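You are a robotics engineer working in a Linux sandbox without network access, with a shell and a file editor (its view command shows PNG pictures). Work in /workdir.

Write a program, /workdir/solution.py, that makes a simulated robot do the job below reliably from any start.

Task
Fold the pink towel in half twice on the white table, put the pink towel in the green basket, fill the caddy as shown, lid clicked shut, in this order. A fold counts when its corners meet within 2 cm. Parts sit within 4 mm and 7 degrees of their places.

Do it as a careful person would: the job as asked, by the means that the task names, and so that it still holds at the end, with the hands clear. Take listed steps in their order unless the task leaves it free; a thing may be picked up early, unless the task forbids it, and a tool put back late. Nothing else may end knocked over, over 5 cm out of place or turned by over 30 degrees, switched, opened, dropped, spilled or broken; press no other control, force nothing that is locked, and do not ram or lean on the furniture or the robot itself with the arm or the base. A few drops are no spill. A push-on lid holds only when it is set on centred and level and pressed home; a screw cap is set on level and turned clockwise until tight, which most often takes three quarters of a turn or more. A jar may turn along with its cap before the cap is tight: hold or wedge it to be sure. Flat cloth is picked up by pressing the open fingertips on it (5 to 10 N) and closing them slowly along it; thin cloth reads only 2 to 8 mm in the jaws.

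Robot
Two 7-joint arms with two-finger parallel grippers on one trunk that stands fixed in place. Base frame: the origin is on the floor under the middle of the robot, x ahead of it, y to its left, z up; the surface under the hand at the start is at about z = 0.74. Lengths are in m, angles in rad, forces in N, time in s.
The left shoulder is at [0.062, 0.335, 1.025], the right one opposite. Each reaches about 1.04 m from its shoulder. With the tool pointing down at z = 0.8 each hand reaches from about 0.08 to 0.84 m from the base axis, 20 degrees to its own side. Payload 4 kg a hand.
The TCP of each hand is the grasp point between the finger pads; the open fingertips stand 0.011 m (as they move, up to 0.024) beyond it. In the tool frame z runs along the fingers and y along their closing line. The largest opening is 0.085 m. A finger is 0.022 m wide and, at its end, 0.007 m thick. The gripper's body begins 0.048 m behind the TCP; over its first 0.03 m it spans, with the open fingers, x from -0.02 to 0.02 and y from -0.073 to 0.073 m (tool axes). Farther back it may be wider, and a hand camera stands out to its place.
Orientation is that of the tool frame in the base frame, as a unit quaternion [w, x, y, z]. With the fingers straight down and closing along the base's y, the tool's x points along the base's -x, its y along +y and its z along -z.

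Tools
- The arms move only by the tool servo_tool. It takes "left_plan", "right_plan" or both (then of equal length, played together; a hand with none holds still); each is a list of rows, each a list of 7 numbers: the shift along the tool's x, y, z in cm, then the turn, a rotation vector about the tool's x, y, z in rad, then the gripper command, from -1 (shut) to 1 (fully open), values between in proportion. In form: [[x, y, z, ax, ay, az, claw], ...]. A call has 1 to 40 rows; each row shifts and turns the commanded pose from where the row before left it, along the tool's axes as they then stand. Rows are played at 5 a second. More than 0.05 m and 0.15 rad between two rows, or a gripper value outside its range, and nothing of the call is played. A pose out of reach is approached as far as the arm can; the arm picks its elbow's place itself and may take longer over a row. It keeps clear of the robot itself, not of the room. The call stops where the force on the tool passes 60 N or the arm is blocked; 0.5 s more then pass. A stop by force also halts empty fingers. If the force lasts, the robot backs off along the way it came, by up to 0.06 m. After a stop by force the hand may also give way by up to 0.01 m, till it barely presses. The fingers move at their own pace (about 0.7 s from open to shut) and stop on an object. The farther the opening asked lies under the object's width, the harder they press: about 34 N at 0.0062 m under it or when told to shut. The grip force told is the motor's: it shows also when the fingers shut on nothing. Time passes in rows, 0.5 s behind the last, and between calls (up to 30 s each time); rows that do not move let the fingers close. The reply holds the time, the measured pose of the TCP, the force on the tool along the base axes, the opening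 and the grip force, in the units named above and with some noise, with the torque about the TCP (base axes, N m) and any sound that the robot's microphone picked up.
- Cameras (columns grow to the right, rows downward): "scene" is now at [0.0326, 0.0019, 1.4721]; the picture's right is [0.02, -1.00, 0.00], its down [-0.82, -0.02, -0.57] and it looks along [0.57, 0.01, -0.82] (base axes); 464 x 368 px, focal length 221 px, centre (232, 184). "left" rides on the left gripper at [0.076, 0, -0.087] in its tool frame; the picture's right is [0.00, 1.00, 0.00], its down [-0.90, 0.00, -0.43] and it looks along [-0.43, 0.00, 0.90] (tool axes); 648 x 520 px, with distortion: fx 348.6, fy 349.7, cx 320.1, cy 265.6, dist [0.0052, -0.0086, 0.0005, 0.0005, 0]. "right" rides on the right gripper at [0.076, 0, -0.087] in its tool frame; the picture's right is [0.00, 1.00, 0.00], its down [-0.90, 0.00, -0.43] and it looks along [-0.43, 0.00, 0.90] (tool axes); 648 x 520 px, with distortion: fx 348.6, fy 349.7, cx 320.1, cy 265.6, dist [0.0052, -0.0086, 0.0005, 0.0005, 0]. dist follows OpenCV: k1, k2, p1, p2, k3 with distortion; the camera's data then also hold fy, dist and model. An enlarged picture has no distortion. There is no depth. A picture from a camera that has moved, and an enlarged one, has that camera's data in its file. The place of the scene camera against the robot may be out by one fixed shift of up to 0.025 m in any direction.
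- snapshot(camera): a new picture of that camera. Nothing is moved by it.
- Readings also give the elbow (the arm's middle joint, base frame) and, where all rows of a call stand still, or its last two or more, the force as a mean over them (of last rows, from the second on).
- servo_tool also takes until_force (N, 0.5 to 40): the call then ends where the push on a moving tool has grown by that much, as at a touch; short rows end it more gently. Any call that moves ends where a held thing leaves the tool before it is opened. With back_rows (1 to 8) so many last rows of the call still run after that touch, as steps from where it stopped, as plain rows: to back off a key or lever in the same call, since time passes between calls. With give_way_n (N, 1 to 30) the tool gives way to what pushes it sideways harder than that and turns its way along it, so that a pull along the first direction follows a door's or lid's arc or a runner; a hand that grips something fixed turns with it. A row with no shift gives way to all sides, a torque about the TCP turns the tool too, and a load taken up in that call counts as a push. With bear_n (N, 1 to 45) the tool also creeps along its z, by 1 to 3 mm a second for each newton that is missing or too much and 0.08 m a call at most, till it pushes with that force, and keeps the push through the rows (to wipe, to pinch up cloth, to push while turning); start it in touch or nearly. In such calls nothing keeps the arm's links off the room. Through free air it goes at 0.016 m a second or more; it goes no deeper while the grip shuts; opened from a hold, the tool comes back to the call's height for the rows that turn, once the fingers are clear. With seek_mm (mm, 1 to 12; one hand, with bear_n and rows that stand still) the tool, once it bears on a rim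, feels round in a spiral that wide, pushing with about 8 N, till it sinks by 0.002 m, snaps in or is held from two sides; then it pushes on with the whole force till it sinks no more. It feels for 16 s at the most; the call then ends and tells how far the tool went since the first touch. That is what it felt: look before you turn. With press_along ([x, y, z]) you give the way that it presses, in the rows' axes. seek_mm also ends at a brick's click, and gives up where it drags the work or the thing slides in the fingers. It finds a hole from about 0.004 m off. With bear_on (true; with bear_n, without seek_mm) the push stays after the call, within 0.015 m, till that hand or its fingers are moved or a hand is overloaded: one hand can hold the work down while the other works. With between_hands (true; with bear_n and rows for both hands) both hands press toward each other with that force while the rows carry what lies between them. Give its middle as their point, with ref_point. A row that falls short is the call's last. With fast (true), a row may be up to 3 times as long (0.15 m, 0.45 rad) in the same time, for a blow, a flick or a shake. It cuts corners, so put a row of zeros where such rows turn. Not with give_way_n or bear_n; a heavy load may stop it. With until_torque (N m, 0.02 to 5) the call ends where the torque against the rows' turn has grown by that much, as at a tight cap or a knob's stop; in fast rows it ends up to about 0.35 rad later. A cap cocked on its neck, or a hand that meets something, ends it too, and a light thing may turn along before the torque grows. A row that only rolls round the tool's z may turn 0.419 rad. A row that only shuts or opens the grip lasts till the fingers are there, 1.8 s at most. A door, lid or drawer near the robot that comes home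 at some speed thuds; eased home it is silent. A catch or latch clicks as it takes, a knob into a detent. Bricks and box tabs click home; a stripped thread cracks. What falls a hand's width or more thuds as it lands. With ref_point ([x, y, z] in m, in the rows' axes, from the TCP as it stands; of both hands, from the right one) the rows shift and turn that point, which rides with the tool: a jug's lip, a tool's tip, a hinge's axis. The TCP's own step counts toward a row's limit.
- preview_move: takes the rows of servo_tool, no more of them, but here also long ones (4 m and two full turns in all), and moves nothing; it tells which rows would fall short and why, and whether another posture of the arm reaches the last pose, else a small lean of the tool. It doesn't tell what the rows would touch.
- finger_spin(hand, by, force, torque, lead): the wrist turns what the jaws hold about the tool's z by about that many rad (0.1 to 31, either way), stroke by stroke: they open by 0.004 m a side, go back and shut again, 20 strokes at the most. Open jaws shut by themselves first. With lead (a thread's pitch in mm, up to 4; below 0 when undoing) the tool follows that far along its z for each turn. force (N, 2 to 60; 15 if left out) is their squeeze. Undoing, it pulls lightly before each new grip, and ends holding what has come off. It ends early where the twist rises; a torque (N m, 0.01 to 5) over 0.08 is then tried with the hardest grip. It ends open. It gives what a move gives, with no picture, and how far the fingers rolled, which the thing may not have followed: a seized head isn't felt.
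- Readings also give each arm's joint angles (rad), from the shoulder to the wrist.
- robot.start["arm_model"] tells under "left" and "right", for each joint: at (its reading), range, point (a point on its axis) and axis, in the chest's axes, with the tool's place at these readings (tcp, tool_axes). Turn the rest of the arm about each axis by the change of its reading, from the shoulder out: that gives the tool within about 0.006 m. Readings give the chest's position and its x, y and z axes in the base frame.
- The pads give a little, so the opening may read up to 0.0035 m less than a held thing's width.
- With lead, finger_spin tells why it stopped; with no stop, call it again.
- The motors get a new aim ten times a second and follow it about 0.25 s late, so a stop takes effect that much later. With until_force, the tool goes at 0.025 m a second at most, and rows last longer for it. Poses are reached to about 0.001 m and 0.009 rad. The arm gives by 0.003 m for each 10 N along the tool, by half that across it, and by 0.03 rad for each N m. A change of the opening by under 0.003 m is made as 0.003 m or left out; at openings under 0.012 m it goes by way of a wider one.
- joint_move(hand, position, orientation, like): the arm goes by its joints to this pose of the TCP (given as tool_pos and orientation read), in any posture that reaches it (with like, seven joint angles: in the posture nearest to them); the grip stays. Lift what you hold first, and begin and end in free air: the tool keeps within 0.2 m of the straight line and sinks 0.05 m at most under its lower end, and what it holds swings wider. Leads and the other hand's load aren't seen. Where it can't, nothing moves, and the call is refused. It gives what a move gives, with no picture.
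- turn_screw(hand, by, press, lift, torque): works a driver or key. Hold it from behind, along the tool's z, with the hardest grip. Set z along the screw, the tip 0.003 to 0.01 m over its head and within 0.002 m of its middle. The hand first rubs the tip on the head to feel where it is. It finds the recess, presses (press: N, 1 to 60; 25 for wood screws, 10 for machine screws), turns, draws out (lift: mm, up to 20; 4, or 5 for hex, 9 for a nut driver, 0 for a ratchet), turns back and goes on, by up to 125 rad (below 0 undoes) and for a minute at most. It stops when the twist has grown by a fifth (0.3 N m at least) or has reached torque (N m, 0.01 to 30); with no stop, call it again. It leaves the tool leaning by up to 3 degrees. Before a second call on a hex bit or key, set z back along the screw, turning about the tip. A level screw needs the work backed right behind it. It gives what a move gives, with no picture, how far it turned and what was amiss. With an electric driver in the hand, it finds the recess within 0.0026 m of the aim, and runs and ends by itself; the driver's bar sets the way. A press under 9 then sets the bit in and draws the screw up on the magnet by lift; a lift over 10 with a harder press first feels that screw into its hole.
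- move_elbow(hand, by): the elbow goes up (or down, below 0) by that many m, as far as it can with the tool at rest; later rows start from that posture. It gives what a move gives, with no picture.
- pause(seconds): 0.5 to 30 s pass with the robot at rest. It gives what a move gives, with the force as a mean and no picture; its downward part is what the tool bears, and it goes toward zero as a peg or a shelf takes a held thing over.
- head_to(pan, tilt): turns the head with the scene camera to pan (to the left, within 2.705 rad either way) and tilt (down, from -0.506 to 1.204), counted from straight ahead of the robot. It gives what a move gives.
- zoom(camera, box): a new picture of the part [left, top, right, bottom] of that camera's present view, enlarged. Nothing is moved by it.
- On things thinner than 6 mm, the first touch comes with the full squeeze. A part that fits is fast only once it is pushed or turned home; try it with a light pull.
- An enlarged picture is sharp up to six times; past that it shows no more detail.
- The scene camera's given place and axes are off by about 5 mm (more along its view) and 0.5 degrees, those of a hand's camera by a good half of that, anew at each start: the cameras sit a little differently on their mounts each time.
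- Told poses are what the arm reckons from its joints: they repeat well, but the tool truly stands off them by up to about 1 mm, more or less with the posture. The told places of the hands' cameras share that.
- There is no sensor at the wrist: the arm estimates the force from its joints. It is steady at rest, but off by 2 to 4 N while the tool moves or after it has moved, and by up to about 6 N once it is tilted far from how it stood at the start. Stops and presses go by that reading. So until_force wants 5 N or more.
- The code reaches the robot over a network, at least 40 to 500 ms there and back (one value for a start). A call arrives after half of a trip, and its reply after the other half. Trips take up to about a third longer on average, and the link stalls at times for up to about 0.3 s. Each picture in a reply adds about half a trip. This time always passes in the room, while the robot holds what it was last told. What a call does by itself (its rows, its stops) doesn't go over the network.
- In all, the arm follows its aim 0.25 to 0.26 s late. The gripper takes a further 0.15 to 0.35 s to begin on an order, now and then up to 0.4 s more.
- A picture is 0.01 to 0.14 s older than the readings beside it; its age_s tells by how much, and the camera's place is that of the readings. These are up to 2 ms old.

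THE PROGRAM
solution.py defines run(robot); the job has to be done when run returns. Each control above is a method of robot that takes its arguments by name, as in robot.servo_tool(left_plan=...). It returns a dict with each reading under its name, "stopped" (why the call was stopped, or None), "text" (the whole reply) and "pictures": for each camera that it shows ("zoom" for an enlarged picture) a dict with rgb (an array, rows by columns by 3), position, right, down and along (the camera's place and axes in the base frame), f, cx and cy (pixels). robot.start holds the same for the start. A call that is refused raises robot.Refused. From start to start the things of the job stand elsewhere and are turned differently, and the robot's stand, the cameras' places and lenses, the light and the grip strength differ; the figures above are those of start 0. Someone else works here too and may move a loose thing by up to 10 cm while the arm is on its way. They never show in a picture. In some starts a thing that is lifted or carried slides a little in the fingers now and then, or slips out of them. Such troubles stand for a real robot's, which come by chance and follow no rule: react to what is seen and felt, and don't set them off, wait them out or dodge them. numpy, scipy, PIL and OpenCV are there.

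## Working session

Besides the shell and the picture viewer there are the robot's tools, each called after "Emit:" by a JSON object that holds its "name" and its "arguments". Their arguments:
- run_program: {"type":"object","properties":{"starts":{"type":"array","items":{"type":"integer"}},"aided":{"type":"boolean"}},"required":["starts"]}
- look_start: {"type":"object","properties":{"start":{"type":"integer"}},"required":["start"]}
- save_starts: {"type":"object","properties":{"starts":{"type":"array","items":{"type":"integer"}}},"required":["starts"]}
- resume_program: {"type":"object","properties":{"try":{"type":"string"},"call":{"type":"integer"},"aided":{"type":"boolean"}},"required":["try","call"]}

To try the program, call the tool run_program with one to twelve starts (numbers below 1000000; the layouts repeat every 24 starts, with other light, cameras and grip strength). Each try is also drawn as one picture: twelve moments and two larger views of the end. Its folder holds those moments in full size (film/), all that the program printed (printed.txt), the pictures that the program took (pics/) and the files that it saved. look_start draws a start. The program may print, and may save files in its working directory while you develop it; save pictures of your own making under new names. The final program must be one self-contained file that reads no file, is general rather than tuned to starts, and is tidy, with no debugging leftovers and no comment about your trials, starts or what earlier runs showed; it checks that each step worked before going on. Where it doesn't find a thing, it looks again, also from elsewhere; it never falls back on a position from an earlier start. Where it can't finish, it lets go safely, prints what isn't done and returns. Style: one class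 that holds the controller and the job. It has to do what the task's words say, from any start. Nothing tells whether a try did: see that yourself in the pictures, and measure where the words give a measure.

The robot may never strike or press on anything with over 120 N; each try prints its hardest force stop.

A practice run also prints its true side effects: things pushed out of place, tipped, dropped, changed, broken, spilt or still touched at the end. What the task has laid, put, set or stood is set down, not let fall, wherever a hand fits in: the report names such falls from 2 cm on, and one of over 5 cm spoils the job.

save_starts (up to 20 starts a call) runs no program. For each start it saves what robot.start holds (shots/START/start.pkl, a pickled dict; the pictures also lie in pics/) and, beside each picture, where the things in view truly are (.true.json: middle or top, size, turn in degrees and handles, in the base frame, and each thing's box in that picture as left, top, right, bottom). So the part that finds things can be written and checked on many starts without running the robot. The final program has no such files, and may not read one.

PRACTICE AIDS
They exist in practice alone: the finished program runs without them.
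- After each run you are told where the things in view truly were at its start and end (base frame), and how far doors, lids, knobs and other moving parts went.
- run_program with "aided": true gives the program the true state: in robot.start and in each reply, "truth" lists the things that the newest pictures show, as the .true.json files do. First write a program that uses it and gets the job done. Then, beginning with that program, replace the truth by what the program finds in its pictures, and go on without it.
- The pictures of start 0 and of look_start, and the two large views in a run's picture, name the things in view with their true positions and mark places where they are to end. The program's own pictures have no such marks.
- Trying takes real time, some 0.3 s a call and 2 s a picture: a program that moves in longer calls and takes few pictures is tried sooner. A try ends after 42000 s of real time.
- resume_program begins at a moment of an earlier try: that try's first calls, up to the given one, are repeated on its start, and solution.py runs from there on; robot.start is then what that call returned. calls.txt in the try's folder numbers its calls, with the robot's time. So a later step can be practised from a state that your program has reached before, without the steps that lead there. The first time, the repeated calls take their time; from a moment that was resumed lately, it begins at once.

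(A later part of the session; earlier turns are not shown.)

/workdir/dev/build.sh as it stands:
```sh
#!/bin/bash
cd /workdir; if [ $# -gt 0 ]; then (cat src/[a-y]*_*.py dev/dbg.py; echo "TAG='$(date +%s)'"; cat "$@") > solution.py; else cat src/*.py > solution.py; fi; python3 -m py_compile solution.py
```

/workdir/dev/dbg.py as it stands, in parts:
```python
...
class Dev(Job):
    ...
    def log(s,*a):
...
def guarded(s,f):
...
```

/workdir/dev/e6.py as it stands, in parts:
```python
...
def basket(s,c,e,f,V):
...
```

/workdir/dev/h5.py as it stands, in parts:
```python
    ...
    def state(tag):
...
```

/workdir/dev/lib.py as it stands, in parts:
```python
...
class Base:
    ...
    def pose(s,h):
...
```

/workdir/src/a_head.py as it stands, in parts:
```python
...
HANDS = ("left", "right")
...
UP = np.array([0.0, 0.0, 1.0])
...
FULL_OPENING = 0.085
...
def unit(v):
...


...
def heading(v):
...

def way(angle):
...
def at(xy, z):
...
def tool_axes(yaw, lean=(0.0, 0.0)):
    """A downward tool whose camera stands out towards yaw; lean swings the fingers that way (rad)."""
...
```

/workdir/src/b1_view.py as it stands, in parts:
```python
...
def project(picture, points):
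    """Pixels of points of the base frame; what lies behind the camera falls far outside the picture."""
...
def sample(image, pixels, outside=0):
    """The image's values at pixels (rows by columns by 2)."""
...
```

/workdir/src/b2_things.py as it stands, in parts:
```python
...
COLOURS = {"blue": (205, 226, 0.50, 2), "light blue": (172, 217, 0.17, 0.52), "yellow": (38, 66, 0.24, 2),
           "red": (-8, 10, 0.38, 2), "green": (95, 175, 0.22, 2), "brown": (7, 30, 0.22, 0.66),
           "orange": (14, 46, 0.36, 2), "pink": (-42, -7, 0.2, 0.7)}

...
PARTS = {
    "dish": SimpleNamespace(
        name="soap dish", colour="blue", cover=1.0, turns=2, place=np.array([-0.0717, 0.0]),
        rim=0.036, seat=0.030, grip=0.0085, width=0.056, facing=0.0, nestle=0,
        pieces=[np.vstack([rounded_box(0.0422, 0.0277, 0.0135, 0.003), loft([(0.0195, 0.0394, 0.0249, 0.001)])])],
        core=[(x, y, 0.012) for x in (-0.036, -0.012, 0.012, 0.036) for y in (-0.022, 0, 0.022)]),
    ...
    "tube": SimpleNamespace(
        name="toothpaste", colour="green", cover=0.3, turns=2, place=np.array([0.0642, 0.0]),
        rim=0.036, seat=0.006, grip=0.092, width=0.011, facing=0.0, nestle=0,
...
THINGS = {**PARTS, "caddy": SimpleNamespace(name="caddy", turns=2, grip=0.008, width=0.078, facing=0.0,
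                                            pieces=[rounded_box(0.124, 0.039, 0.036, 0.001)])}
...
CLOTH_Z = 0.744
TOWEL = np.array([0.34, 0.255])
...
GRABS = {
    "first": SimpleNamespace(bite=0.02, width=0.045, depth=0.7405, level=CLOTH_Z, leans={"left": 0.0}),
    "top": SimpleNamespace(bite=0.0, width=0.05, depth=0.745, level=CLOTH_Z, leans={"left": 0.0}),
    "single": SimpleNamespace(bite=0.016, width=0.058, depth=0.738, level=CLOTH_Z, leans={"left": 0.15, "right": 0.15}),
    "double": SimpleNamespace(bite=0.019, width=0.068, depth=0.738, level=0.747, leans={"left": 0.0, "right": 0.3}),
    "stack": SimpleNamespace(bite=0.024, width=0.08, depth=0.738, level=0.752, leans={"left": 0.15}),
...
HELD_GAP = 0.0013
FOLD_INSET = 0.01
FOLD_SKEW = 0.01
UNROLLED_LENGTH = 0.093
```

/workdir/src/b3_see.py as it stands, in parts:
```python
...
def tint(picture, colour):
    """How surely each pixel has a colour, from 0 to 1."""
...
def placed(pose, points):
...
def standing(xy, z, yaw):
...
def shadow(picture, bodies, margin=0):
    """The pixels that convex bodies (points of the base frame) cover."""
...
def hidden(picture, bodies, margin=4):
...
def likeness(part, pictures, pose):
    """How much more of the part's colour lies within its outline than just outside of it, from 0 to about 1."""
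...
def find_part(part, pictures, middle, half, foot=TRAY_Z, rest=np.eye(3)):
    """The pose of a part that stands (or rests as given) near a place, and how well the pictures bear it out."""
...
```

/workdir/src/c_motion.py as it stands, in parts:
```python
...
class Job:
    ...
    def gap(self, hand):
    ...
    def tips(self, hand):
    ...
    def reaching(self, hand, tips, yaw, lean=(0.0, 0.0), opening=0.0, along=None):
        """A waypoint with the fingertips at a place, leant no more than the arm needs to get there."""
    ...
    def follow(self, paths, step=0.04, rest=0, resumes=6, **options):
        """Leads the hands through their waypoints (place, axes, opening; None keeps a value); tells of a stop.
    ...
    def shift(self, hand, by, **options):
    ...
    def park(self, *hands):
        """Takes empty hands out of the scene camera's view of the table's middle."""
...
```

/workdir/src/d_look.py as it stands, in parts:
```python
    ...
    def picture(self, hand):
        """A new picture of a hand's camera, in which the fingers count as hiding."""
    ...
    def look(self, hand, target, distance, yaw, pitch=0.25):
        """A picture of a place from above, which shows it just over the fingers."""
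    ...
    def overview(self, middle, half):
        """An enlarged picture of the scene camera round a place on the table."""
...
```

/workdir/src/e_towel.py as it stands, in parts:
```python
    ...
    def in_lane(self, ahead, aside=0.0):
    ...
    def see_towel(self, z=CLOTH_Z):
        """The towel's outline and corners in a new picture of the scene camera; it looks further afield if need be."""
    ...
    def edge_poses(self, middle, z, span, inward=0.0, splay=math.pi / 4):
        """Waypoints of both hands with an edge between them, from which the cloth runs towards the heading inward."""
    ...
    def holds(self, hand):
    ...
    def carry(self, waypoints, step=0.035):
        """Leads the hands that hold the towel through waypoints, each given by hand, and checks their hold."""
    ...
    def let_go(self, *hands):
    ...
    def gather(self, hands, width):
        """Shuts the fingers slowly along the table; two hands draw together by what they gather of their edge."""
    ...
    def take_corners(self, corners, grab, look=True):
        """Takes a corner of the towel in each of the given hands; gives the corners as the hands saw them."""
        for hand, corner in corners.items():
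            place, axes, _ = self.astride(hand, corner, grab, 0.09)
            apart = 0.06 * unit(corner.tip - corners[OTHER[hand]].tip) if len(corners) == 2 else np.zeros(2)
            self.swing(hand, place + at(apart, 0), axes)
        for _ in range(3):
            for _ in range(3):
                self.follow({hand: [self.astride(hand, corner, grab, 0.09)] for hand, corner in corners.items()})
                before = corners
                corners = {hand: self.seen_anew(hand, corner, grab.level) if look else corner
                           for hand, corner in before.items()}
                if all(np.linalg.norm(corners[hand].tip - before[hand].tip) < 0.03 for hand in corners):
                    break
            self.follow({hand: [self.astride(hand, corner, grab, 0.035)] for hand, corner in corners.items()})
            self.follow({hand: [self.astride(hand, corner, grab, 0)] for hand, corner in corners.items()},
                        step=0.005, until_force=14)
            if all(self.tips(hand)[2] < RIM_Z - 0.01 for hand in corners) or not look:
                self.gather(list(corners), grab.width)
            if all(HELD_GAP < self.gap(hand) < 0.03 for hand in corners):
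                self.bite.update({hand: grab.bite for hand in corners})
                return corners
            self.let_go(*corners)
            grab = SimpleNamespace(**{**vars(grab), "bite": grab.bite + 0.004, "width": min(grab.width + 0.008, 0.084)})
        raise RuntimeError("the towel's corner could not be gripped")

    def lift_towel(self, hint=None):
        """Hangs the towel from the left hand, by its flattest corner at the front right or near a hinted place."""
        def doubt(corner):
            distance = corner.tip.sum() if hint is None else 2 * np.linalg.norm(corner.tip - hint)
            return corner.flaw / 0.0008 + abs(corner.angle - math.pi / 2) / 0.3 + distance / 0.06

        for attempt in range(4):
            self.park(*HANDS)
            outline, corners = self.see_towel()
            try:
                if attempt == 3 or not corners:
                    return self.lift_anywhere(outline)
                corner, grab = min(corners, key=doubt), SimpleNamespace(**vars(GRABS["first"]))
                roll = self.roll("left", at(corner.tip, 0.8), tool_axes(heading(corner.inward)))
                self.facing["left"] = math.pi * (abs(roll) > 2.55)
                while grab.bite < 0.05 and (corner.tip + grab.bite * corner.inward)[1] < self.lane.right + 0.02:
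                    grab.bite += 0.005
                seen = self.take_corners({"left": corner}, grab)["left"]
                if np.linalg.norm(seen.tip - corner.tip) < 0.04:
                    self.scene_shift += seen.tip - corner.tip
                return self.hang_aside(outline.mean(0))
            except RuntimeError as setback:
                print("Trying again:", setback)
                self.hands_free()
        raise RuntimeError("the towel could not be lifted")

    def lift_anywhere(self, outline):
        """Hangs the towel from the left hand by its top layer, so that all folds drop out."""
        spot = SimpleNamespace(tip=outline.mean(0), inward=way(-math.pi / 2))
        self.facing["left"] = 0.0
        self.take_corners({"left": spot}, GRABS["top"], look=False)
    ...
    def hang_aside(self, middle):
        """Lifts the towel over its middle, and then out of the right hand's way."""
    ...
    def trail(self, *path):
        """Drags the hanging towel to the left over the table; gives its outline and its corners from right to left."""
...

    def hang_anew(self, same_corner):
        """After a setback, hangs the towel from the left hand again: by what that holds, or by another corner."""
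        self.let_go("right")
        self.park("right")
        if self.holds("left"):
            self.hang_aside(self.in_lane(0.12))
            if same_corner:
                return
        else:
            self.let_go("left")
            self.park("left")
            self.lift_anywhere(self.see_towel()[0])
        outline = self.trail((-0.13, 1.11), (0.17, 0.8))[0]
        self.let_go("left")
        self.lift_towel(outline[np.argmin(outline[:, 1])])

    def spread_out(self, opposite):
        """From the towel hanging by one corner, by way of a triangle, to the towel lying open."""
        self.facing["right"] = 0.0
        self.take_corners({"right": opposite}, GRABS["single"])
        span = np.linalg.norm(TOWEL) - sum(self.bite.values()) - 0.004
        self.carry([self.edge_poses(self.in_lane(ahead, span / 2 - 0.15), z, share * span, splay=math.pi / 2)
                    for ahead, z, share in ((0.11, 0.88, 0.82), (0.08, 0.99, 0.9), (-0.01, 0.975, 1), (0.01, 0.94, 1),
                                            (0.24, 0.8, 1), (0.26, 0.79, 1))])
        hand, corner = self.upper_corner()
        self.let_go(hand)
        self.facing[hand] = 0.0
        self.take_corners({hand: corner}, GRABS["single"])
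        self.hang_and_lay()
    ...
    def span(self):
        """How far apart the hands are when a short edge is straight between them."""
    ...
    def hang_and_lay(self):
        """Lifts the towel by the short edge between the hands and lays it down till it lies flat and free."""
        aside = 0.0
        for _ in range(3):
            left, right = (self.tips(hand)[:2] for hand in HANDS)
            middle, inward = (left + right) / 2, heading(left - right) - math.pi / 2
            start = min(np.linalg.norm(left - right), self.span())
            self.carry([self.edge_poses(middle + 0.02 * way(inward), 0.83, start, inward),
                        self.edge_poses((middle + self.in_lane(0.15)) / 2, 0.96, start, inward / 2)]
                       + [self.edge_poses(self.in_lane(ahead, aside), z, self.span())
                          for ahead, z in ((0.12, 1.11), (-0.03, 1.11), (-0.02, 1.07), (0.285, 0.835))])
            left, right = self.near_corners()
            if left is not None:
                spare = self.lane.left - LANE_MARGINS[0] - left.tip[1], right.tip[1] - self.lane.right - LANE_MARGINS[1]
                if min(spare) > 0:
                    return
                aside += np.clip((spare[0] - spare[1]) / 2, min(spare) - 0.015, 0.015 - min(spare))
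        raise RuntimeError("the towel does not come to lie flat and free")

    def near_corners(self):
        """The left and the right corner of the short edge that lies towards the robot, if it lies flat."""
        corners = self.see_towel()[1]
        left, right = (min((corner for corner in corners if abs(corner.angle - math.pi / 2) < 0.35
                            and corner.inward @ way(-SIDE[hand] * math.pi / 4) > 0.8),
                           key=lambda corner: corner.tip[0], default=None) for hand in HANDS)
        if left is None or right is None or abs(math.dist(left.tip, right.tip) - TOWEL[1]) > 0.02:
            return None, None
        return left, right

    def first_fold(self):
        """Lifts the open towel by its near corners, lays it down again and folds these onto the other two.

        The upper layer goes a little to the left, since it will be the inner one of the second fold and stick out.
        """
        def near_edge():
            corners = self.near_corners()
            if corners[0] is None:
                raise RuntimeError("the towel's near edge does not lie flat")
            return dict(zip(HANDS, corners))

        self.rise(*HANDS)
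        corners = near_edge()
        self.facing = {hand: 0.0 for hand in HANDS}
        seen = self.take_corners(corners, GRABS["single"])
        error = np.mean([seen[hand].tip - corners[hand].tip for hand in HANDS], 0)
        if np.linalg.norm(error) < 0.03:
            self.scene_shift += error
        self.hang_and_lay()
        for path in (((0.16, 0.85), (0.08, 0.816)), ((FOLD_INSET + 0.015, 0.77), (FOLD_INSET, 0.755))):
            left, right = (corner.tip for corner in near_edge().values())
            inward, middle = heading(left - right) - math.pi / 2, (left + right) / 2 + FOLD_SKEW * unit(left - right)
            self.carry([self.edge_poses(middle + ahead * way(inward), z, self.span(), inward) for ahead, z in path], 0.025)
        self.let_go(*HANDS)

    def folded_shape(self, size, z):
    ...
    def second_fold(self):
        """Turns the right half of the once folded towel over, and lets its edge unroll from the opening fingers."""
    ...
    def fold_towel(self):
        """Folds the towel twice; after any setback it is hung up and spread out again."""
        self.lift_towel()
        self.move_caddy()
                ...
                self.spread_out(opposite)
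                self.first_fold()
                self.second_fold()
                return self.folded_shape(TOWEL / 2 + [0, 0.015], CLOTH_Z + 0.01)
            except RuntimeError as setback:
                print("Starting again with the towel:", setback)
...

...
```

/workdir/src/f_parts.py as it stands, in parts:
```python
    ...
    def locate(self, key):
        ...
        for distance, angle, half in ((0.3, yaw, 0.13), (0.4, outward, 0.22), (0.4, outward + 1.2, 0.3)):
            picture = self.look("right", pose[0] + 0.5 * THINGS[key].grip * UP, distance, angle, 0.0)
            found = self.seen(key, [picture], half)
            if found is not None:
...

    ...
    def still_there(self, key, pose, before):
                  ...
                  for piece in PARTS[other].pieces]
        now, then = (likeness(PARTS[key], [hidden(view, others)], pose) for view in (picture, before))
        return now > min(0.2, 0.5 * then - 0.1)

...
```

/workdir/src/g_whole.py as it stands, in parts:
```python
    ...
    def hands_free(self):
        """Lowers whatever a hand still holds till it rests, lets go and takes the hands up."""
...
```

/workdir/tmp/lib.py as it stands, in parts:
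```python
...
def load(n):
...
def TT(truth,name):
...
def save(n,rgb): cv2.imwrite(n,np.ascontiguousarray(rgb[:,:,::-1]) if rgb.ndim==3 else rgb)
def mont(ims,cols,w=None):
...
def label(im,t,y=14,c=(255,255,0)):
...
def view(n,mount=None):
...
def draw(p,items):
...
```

View /workdir/tmp/m.png

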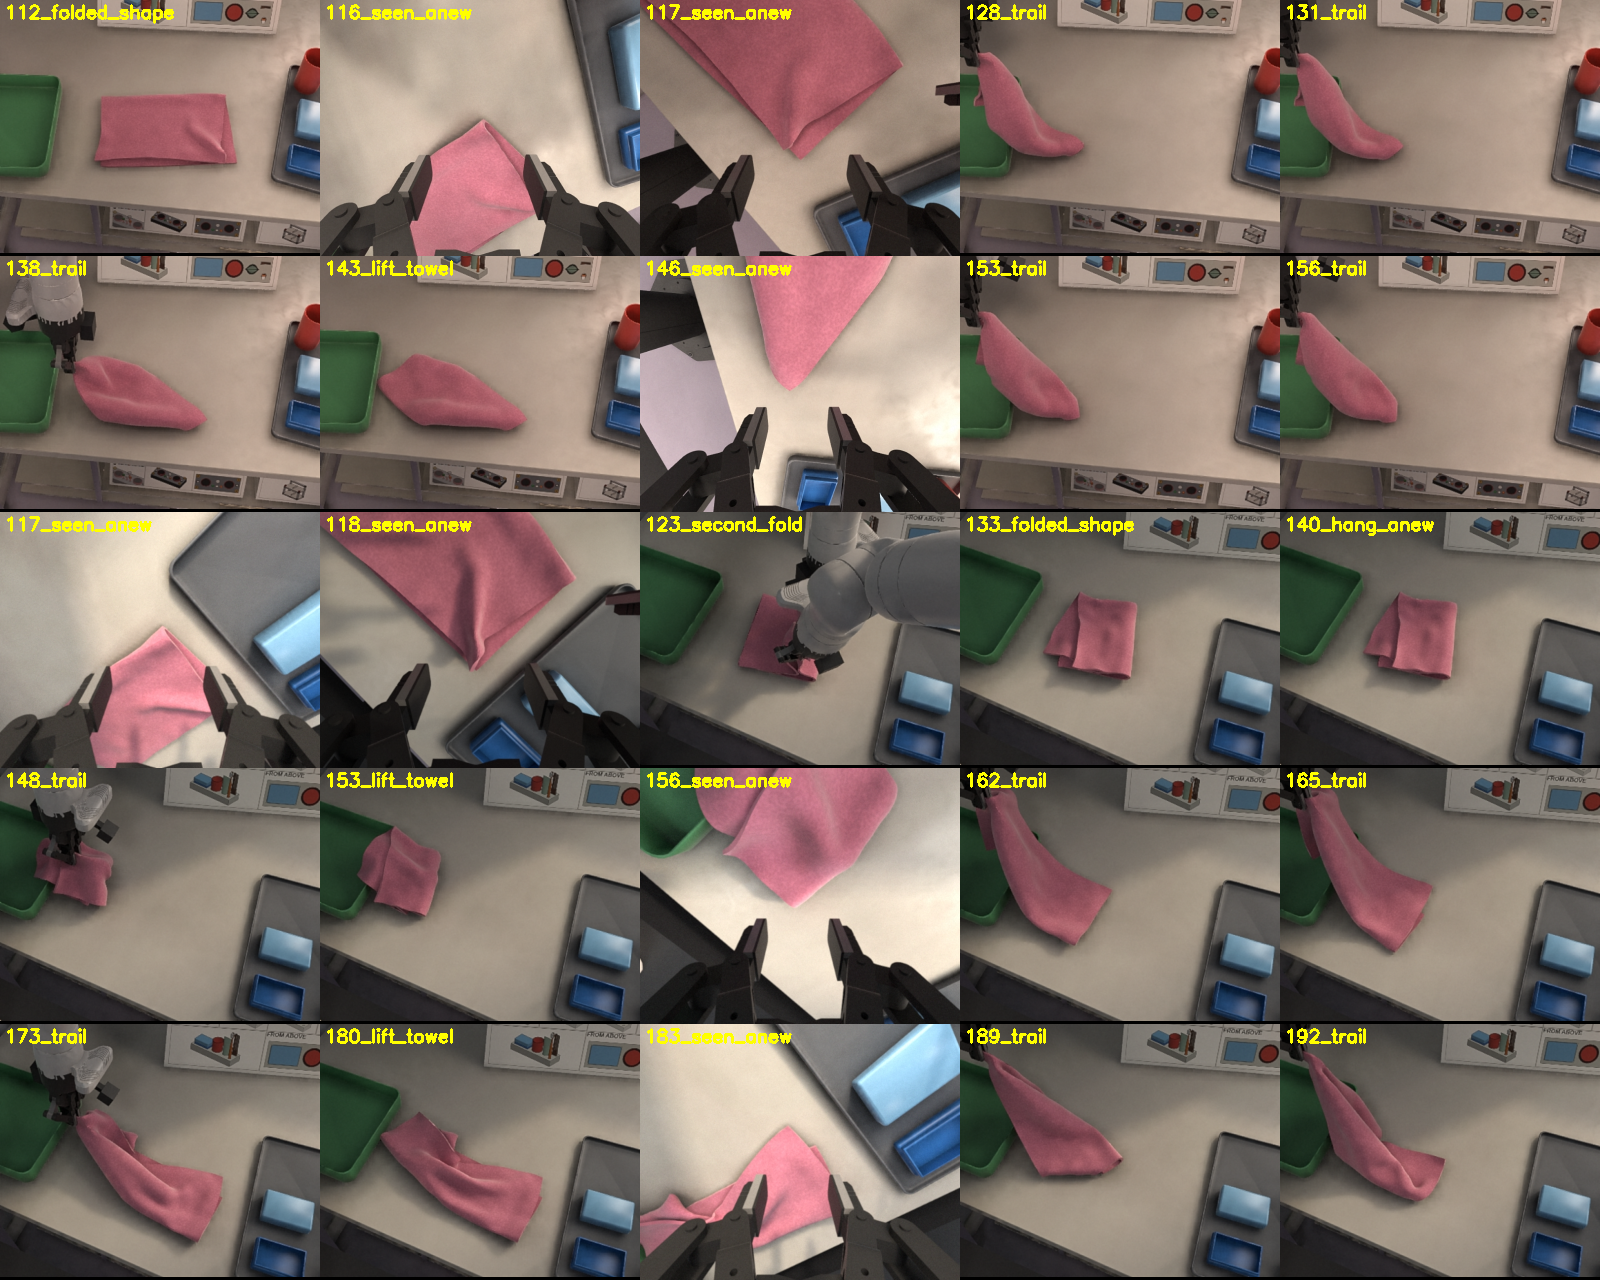

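```bash
cd /workdir && cat tmp/lib.py | cut -c1-220; grep -m1 find_parts runs/033_start13/log.txt | cut -c1-500; cat > tmp/t40.py <<'EOF'
exec(open('/workdir/tmp/lib.py').read())
ims=[]
for n in ['040_locate','042_locate','044_locate']:
    p,t,_,_=load('runs/033_start13/my/'+n+'.png'); v=view('runs/033_start13/my/'+n+'.png')
    T=TT(t,'toothpaste tube'); pose=standing(T['centre'],0.74,math.radians(T['yaw']))
    r=find_part(PARTS['tube'],[v],np.array(T['centre'][:2]),0.13,0.74)
    print(n,'true likeness %.2f'%likeness(PARTS['tube'],[v],pose),'found',r[0] and (r[0][0]-pose[0]).round(4),'%.2f'%r[1])
    c=project(v,[placed(pose,[0,0,0.06])])[0].astype(int); sl=np.s_[c[1]-50:c[1]+50,c[0]-50:c[0]+50]
    m=shadow(v,[placed(pose,PARTS['tube'].pieces[0])]); h=v['hsv'][m]; g=h[(h[:,0]>80)&(h[:,0]<180)]; print(len(h),len(g),np.percentile(g,[10,50,90],axis=0).round(2).tolist(), np.percentile(h[:,0],[10,30,50,70,90]).round())
    ims+=[cv2.resize(p['rgb'][sl],(300,300),interpolation=cv2.INTER_CUBIC),cv2.resize(np.uint8(np.dstack([tint(v,'green')*255,m*80,m*0])[sl]),(300,300))]
save('tmp/m.png',mont(ims,6))
EOF
python3 tmp/t40.py
```

```text
import sys,glob,pickle,json,os
sys.path.insert(0,'/workdir/tmp')
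src=''.join(open(f).read() for f in sorted(glob.glob('/workdir/src/[a-y]*_*.py')))
exec(compile(src,'src','exec'))
np.set_printoptions(precision=4,suppress=True,linewidth=200)
def load(n):
    n=n.rsplit('.',1)[0] if n.endswith(('.png','.pkl')) else n
    c,truth,poses,cam=pickle.load(open(n+'.pkl','rb')); c=dict(c); c['rgb']=np.ascontiguousarray(cv2.imread(n+'.png')[:,:,::-1]); return c,truth,poses,cam
def TT(truth,name):
    for t in truth or []:
        if t['name']==name and ('centre' in t or 'table' in name): return t
def save(n,rgb): cv2.imwrite(n,np.ascontiguousarray(rgb[:,:,::-1]) if rgb.ndim==3 else rgb)
def mont(ims,cols,w=None):
    ims=[np.dstack([i]*3) if i.ndim==2 else i for i in ims]
    if w: ims=[cv2.resize(i,(w,int(i.shape[0]*w/i.shape[1])),interpolation=cv2.INTER_AREA) for i in ims]
    H=max(i.shape[0] for i in ims); W=max(i.shape[1] for i in ims); rows=-(-len(ims)//cols); o=np.zeros((rows*H,cols*W,3),np.uint8)
    for k,i in enumerate(ims): o[k//cols*H:k//cols*H+i.shape[0],k%cols*W:k%cols*W+i.shape[1]]=i
    return o
def label(im,t,y=14,c=(255,255,0)):
    im=np.ascontiguousarray(im); cv2.putText(im,str(t),(3,y),0,0.5,c,1,cv2.LINE_AA); return im
NAMES={'dish':'blue soap dish','soap':'yellow soap','lid':'soap dish lid','mug':'red tooth mug','tube':'toothpaste tube','comb':'wooden comb','brush':'orange toothbrush'}
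_mv={}
def gap_at(n,hand):
    d=n.split('/my/')[0]; k=int(n.split('/my/')[1].split('_')[0])
    if d not in _mv:
        L=[]; f=open(d+'/moves.pkl','rb')
        while True:
            try: L.append(pickle.load(f))
            except EOFError: break
        _mv[d]=L
    return [m for m in _mv[d] if m[0]<k][-1][4][hand+'_opening']
def view(n,mount=None):
    p,truth,poses,cam=load(n); p=prepared(p if mount is None else remounted(p,mount)); p['truth']=truth; p['poses']=poses; p['file']=n
    if cam!='scene': p['gap']=gap_at(n,cam); p=hidden(p,[placed(poses[cam],b) for b in fingers(p['gap'])],5)
    return p
def tpose(truth,key):
    t=TT(truth,NAMES.get(key,'wash caddy'))
    if t is None: return None
    P=standing(t['centre'],t['foot_top_z'][0],math.radians(t['yaw']))
    return (placed(P,[0,0.0025,0]),P[1]) if key=='brush' else P
def draw(p,items):
    im=p['rgb'].copy(); im[p['open']<0.5]=im[p['open']<0.5]//2+np.array([60,0,60],np.uint8)
    for key,pose in items:
        if pose is None: continue
        if key=='caddy':
            for u,v in project(p,placed(pose,CADDY_EDGES[0])): cv2.circle(im,(int(u*8),int(v*8)),6,(255,0,0),-1,cv2.LINE_AA,3)
        else:
            for pc in PARTS[key].pieces: cv2.polylines(im,[cv2.convexHull((project(p,placed(pose,pc))*8).astype(np.int32))],True,(0,255,255),1,cv2.LINE_AA,3)
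    return im
def yaw_of(pose): return heading(pose[1][:,0])
[14 34s r77]   find_parts missing () dish err[1.6 -1.9 -1.2] yaw0 tilt0.0/0; soap err[1.3 -3.4 0.4] yaw-1 tilt0.0/0; lid err[2 -2.2 0] yaw0 tilt0.0/0; mug err[0.1 -2.2 -0.8] yaw19 tilt0.0/0; tube err[-0.2 -4.8 3.6] yaw4 tilt0.0/0; comb err[0.2 2.1 -0.1] yaw6 tilt0.9/2; brush err[-0.3 1.5 -0] yaw87 tilt0.6/0
040_locate true likeness 0.37 found [ 0.01   -0.0359  0.0001] 0.26
2989 1329 [[102.28, 0.04, 0.33], [144.16, 0.14, 0.45], [158.24, 0.35, 0.59]] [ 33. 118. 150. 217. 339.]
042_locate true likeness 0.05 found None 0.00
965 380 [[84.47, 0.03, 0.43], [101.29, 0.08, 0.52], [132.93, 0.15, 0.79]] [ 19.  35.  69.  93. 121.]
044_locate true likeness 0.27 found [ 0.0128 -0.0329  0.0001] 0.19
1521 795 [[94.14, 0.03, 0.31], [133.65, 0.11, 0.41], [150.52, 0.26, 0.53]] [ 16.  70. 120. 145. 346.]
```

View /workdir/tmp/m.png

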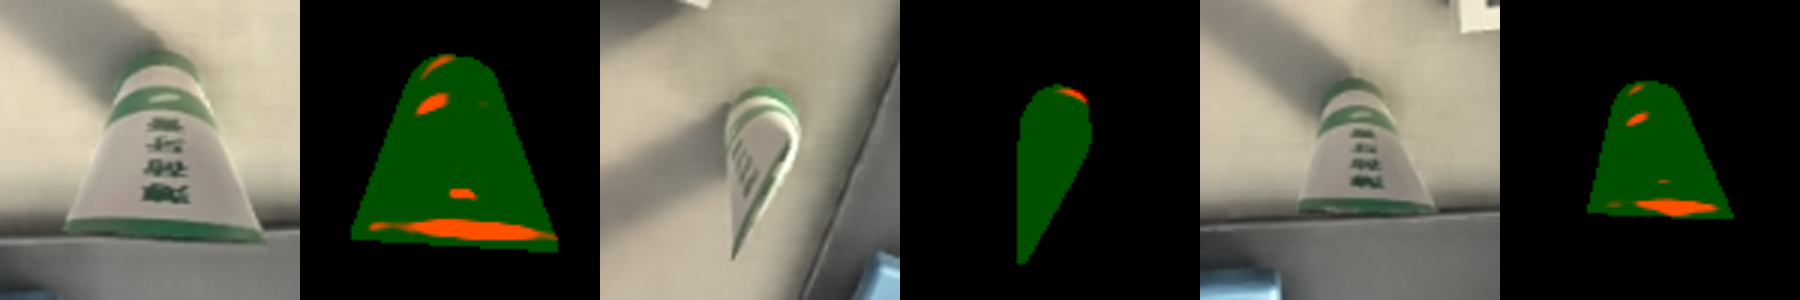

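```bash
cd /workdir && cat > tmp/t41.py <<'EOF'
exec(open('/workdir/tmp/lib.py').read())
files=[f for f in sorted(glob.glob('runs/033_*/my/*.png')+glob.glob('runs/026_*/my/*.png')) if any(k in f for k in('find_parts','locate','close_in'))]
V=[]
for n in files:
    t=load(n)[1]; T=TT(t,'toothpaste tube')
    if not T or T['tilt']>3: continue
    v=view(n); pose=standing(T['centre'],T['centre'][2]-0.062,math.radians(T['yaw']))
    px=project(v,placed(pose,[[0,0,0],[0,0,.124]]))
    if (px<20).any() or (px>[620,500]).any() or sample(v['open'],px[None]).min()<1 or T['centre'][2]>0.807: continue
    V.append((n,v,pose))
V=V[::2]+[x for x in V if '033_start13' in x[0]]
print(len(V))
for pal,cover in((0.22,0.3),(0.15,0.33),(0.11,0.36)):
    COLOURS['green']=(92,178,pal,2); PARTS['tube'].cover=cover; out=[]
    for n,v,pose in V:
        v['tints']={}
        r=find_part(PARTS['tube'],[v],pose[0][:2],0.13,pose[0][2])
        out.append((r[1],np.linalg.norm((r[0][0]-pose[0])[:2])*1000 if r[0] else 999))
    o=np.array(out); print(pal,'miss',np.sum(o[:,0]<0.25),'wrong',np.sum((o[:,0]>=0.25)&(o[:,1]>10)),'median err %.1f'%np.median(o[:,1]),'belief',np.percentile(o[:,0],[5,25,50]).round(2),'last',o[-7:].round(2).tolist())
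EOF
python3 tmp/t41.py
```

```text
48
0.22 miss 4 wrong 12 median err 4.7 belief [0.19 0.59 0.71] last [[0.96, 4.09], [0.67, 1.5], [1.03, 3.99], [1.01, 7.71], [0.26, 37.24], [0.0, 999.0], [0.19, 35.27]]
0.15 miss 2 wrong 7 median err 3.6 belief [0.51 0.78 0.88] last [[1.1, 4.18], [0.84, 2.54], [1.1, 3.74], [0.88, 13.31], [0.61, 1.55], [0.0, 999.0], [0.53, 0.62]]
0.11 miss 0 wrong 6 median err 3.4 belief [0.53 0.84 0.95] last [[1.1, 4.26], [0.94, 2.06], [1.09, 3.88], [0.87, 13.56], [0.75, 1.86], [0.39, 13.71], [0.69, 0.36]]
```

```bash
cd /workdir && cat > tmp/t42.py <<'EOF'
exec(open('/workdir/tmp/t41.py').read().split('for pal,cover')[0])
COLOURS['green']=(92,178,0.12,2); PARTS['tube'].cover=0.36; ims=[]
for n,v,pose in V:
    r=find_part(PARTS['tube'],[v],pose[0][:2],0.13,pose[0][2])
    e=np.linalg.norm((r[0][0]-pose[0])[:2])*1000 if r[0] else 999
    if e>7:
        c=project(v,[placed(pose,[0,0,0.06])])[0].astype(int); c=np.clip(c,60,[588,460]); sl=np.s_[c[1]-60:c[1]+60,c[0]-60:c[0]+60]
        im=draw(v,[('tube',r[0])]); t=tint(v,'green')[...,None]
        ims+=[label(cv2.resize(im[sl],(200,200),interpolation=cv2.INTER_CUBIC),n.split('/')[1][:3]+n.split('start')[1].replace('/my','')[:12]),label(cv2.resize(np.uint8(v['rgb']*(1-t)+t*[255,0,0])[sl],(200,200)),'%.0f %.2f/%.2f'%(e,r[1],likeness(PARTS['tube'],[v],pose)))]
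save('tmp/m.png',mont(ims,8))
EOF
python3 tmp/t42.py
```

```text
48
```

View /workdir/tmp/m.png

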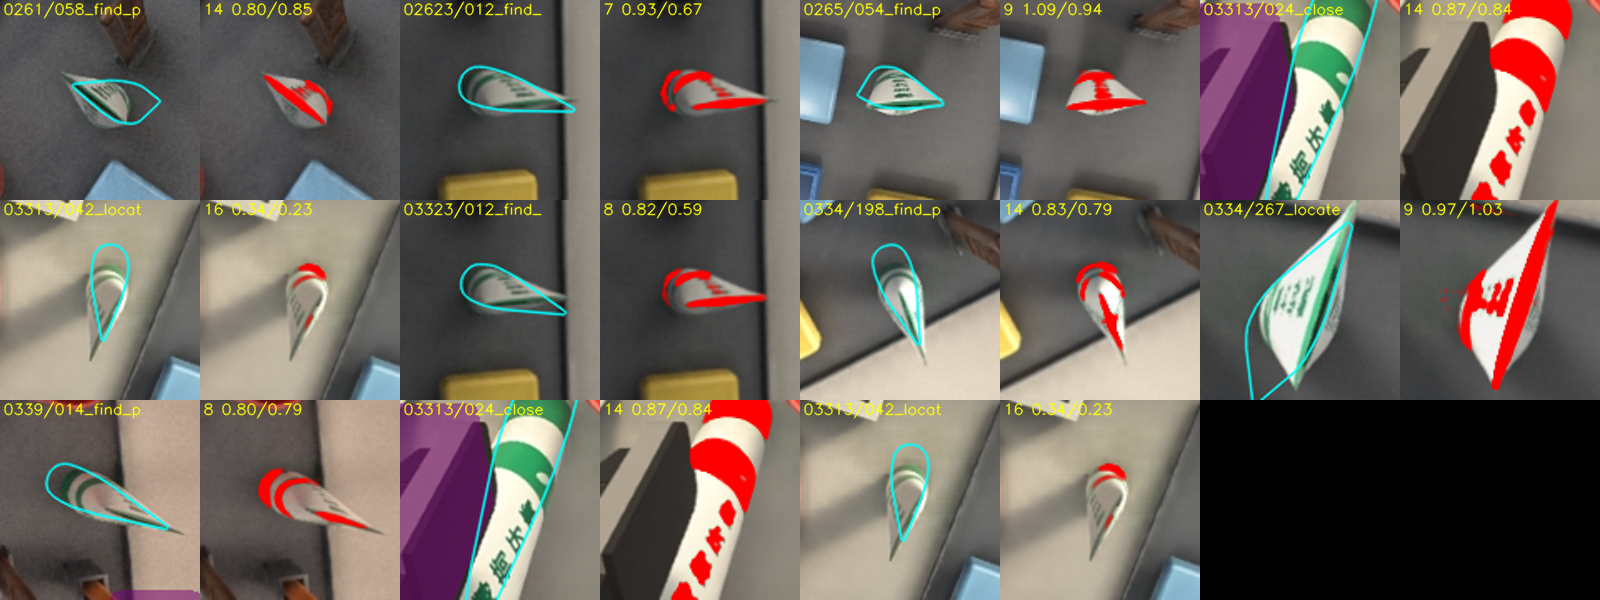

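```bash
cd /workdir && cat > tmp/ed.py <<'EOF'
def sub(f,a,b,n=1):
    p='/workdir/src/'+f if '/' not in f else f; s=open(p).read()
    assert s.count(a)>=1,(f,a)
    assert n!=1 or s.count(a)==1,(f,a,s.count(a))
    open(p,'w').write(s.replace(a,b))
def method(f,name,new):
    import re
    p='/workdir/src/'+f; s=open(p).read()
    m=re.search(r'^( *)def '+name+r'\(',s,re.M); ind=m[1]
    e=re.search(r'^ {0,%d}[^ \n]'%len(ind),s[m.end():],re.M)
    end=m.end()+e.start() if e else len(s)
    tail=s[m.start():end]; trail=tail[len(tail.rstrip('\n')):]
    open(p,'w').write(s[:m.start()]+(new.strip('\n')+trail if new.strip() else '')+s[end:])
EOF
python3 - <<'EOF'
exec(open('/workdir/tmp/ed.py').read())
sub('b2_things.py','''"orange": (14, 46, 0.36, 2), "pink": (-42, -7, 0.2, 0.7)}''','''"orange": (14, 46, 0.36, 2), "pink": (-42, -7, 0.2, 0.7), "mint": (92, 178, 0.125, 2)}''')
sub('b2_things.py','colour="green", cover=0.3,','colour="mint", cover=0.36,')
sub('b2_things.py','''"top": SimpleNamespace(bite=0.0, width=0.05, depth=0.745, level=CLOTH_Z, leans={"left": 0.0}),''','''"top": SimpleNamespace(bite=0.0, width=0.036, depth=0.744, level=CLOTH_Z, leans={"left": 0.0}),''')
sub('b2_things.py','FOLD_INSET = 0.01\n','FOLD_INSET = 0.015\n')
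sub('f_parts.py','''pose[0] + 0.5 * THINGS[key].grip * UP, distance, angle, 0.0)''','''pose[0] + 0.5 * THINGS[key].grip * UP, distance, angle,
                                -0.2 * (key == "tube"))''')
sub('f_parts.py','''        now, then = (likeness(PARTS[key], [hidden(view, others)], pose) for view in (picture, before))
''','''        poses = [(pose[0] + aside * self.pose("right")[1][:, 1], pose[1]) for aside in (-0.002, 0.0, 0.002)]
        now, then = (max(likeness(PARTS[key], [view], near) for near in poses)
                     for view in (hidden(picture, others), hidden(before, others)))
''')
sub('e_towel.py','''step=0.005, until_force=14)''','''step=0.005, until_force=14 if look else 6)''')
method('e_towel.py','lift_towel','''
    def lift_towel(self, hint=None):
        """Hangs the towel from the left hand, by its flattest corner at the front right or near a hinted place."""
        def doubt(corner):
            distance = corner.tip.sum() if hint is None else 2 * np.linalg.norm(corner.tip - hint)
            return corner.flaw / 0.0008 + abs(corner.angle - math.pi / 2) / 0.3 + distance / 0.06

        tried = []
        for attempt in range(4):
            self.park(*HANDS)
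            outline, corners = self.see_towel()
            corners = [corner for corner in corners if all(math.dist(corner.tip, tip) > 0.03 for tip in tried)]
            try:
                if attempt >= 2 or not corners:
                    return self.lift_anywhere(outline)
                corner, grab = min(corners, key=doubt), SimpleNamespace(**vars(GRABS["first"]))
                tried.append(corner.tip)
                roll = self.roll("left", at(corner.tip, 0.8), tool_axes(heading(corner.inward)))
                self.facing["left"] = math.pi * (abs(roll) > 2.55)
                while grab.bite < 0.05 and (corner.tip + grab.bite * corner.inward)[1] < self.lane.right + 0.02:
                    grab.bite += 0.005
                seen = self.take_corners({"left": corner}, grab)["left"]
                if np.linalg.norm(seen.tip - corner.tip) < 0.04:
                    self.scene_shift += seen.tip - corner.tip
                return self.hang_aside(outline.mean(0))
            except RuntimeError as setback:
                print("Trying again:", setback)
                self.hands_free()
        raise RuntimeError("the towel could not be lifted")
''')
method('e_towel.py','hang_anew','''
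    def hang_anew(self, same_corner):
        """After a setback, hangs the towel from the left hand again: by the corner that it holds, or by another."""
        def lay_out():
            outline = self.trail((-0.13, 1.11), (0.11, 0.8))[0]
            self.let_go("left")
            return outline[np.argmin(outline[:, 1])]

        same_corner = same_corner and self.holds("left")
        self.follow({"right": [(None, None, 0.04)]}, rest=2)
        self.shift("right", [0.0, -0.05, 0.06], step=0.025)
        self.park("right")
        if self.holds("left"):
            self.hang_aside(self.in_lane(0.12))
            if same_corner:
                return
            lay_out()
        else:
            self.let_go("left")
        for _ in range(3):
            self.park("left")
            outline = self.see_towel()[0]
            self.lift_anywhere(outline)
            tip = lay_out()
            if math.dist(tip, self.tips("left")[:2]) > 0.17:
                break
        self.lift_towel(tip)
''')
sub('e_towel.py','''        if left is None or right is None or abs(math.dist(left.tip, right.tip) - TOWEL[1]) > 0.02:''','''        if left is None or right is None or abs(math.dist(left.tip, right.tip) - TOWEL[1]) > 0.02:''')
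sub('e_towel.py','''            if left is not None:
                spare =''','''            if left is not None and (left.tip[0] + right.tip[0]) / 2 < self.in_lane(0.085)[0]:
                spare =''')
sub('e_towel.py','''        for path in (((0.16, 0.85), (0.08, 0.816)), ((FOLD_INSET + 0.015, 0.77), (FOLD_INSET, 0.755))):
            left, right = (corner.tip for corner in near_edge().values())
            inward, middle = heading(left - right) - math.pi / 2, (left + right) / 2 + FOLD_SKEW * unit(left - right)
            self.carry([self.edge_poses(middle + ahead * way(inward), z, self.span(), inward) for ahead, z in path], 0.025)
        self.let_go(*HANDS)
''','''        for path in (((0.16, 0.85, 0.004), (0.08, 0.816, 0.008)), ((FOLD_INSET + 0.02, 0.785, 0.012), (FOLD_INSET, 0.768, 0.014))):
            left, right = (corner.tip for corner in near_edge().values())
            inward, middle = heading(left - right) - math.pi / 2, (left + right) / 2 + FOLD_SKEW * unit(left - right)
            self.carry([self.edge_poses(middle + ahead * way(inward), z, self.span() - slack, inward - 5 * FOLD_SKEW)
                        for ahead, z, slack in path], 0.025)
        self.let_go(*HANDS)
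''')
sub('e_towel.py','''                self.first_fold()
                self.second_fold()
''','''                self.first_fold()
                same_corner = False
                self.second_fold()
''')
EOF
cat > dev/h8.py <<'EOF'
def K(s): return np.array(s.known['pink towel']['own_corners'])
def name_corners(s):
    c=K(s); o=np.argsort(-c[:,1]); l=sorted(o[:2],key=lambda i:c[i,2]); r=sorted(o[2:],key=lambda i:c[i,2])
    s.ids=[l[0],l[1],r[1],r[0]]
def spread(c): return max(math.dist(a[:2],b[:2]) for a in c for b in c)
def report(s,tag):
    c=K(s)[s.ids]; s.log('##',tag,[int(i) for i in s.ids],'A',c[0],'D C B',*[((x-c[0])*1000).round() for x in c[1:]],'spread %.0f'%(1000*spread(c)))
    return c
def nudge(s,hand,spot,by,yaw,width=0.036,force=6):
    P=lambda xy,z,o:s.reaching(hand,at(xy,z),yaw,opening=o)
    s.follow({hand:[P(spot,0.83,width),P(spot,0.795,width)]})
    s.follow({hand:[P(spot,0.742,width)]},step=0.004,until_force=force)
    z=s.tips(hand)[2]
    s.gather([hand],width); s.log('pinched z',z,'gap',s.gap(hand))
    s.follow({hand:[P(spot+[0,-0.005],z+0.03,0.),P(spot+by+[0,-0.004],z+0.03,0.),P(spot+by,z+0.018,0.)]},step=0.01)
    s.follow({hand:[P(spot+by,z+0.018,width*0.5),P(spot+by,z+0.02,width+0.01)]},rest=2)
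    s.follow({hand:[P(spot+by,z+0.07,width+0.01)]},step=0.02)
def views(s,tag):
    s.park(*HANDS); s.overview(K(s)[s.ids][0][:2]+[0.05,-0.04],0.12)
    t=K(s)[s.ids][0][:2]
    s.look('left',at(t+[0.015,-0.015],0.755),0.21,math.pi/2,0.0)
    s.follow({'left':[s.reaching('left',at(t+[0.0,0.1],0.81),math.pi/2,opening=FULL_OPENING)]}); s.picture('left')
    return report(s,tag)
def run(robot):
    s=Dev(robot); s.log('layout',s.layout)
    n=[0,0]; again=s.hang_anew; second=s.second_fold; put=s.put_in_basket
    def limited(*a):
        n[0]+=1
        if s.state['time']>950: raise SystemError('enough')
        return again(*a)
    def second2():
        s.park(*HANDS); s.overview(s.lane.middle-[0.04,0],0.17); name_corners(s); report(s,'fold1')
        second(); c=views(s,'fold2'); n[1]+=1
        for i in range(2):
            if not 0.015<spread(c)<0.06: break
            by=c[:2,:2].mean(0)-c[2:,:2].mean(0)+[-0.003,0.002]
            s.log('## by',by*1000); nudge(s,'left',c[3,:2]+[0.026,-0.02],by,math.pi/2); c=views(s,'nudged')
        if s.state['time']<650: raise RuntimeError('next sample')
    def put2(shape):
        put(shape); s.look('left',at(s.basket[0]+[-0.05,0.04],0.76),0.25,math.pi/2,0.0); s.park('left'); s.overview(s.basket[0],0.17); report(s,'basket'); raise SystemError('done')
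    s.hang_anew=limited; s.put_in_basket=put2; s.second_fold=second2
    guarded(s,s.work)
EOF
dev/build.sh dev/h8.py
```

```text
  File "solution.py", line 1000
    raise RuntimeError("the towel could not be lifted")self, hint=None):
                                                                      ^
SyntaxError: unmatched ')'
```

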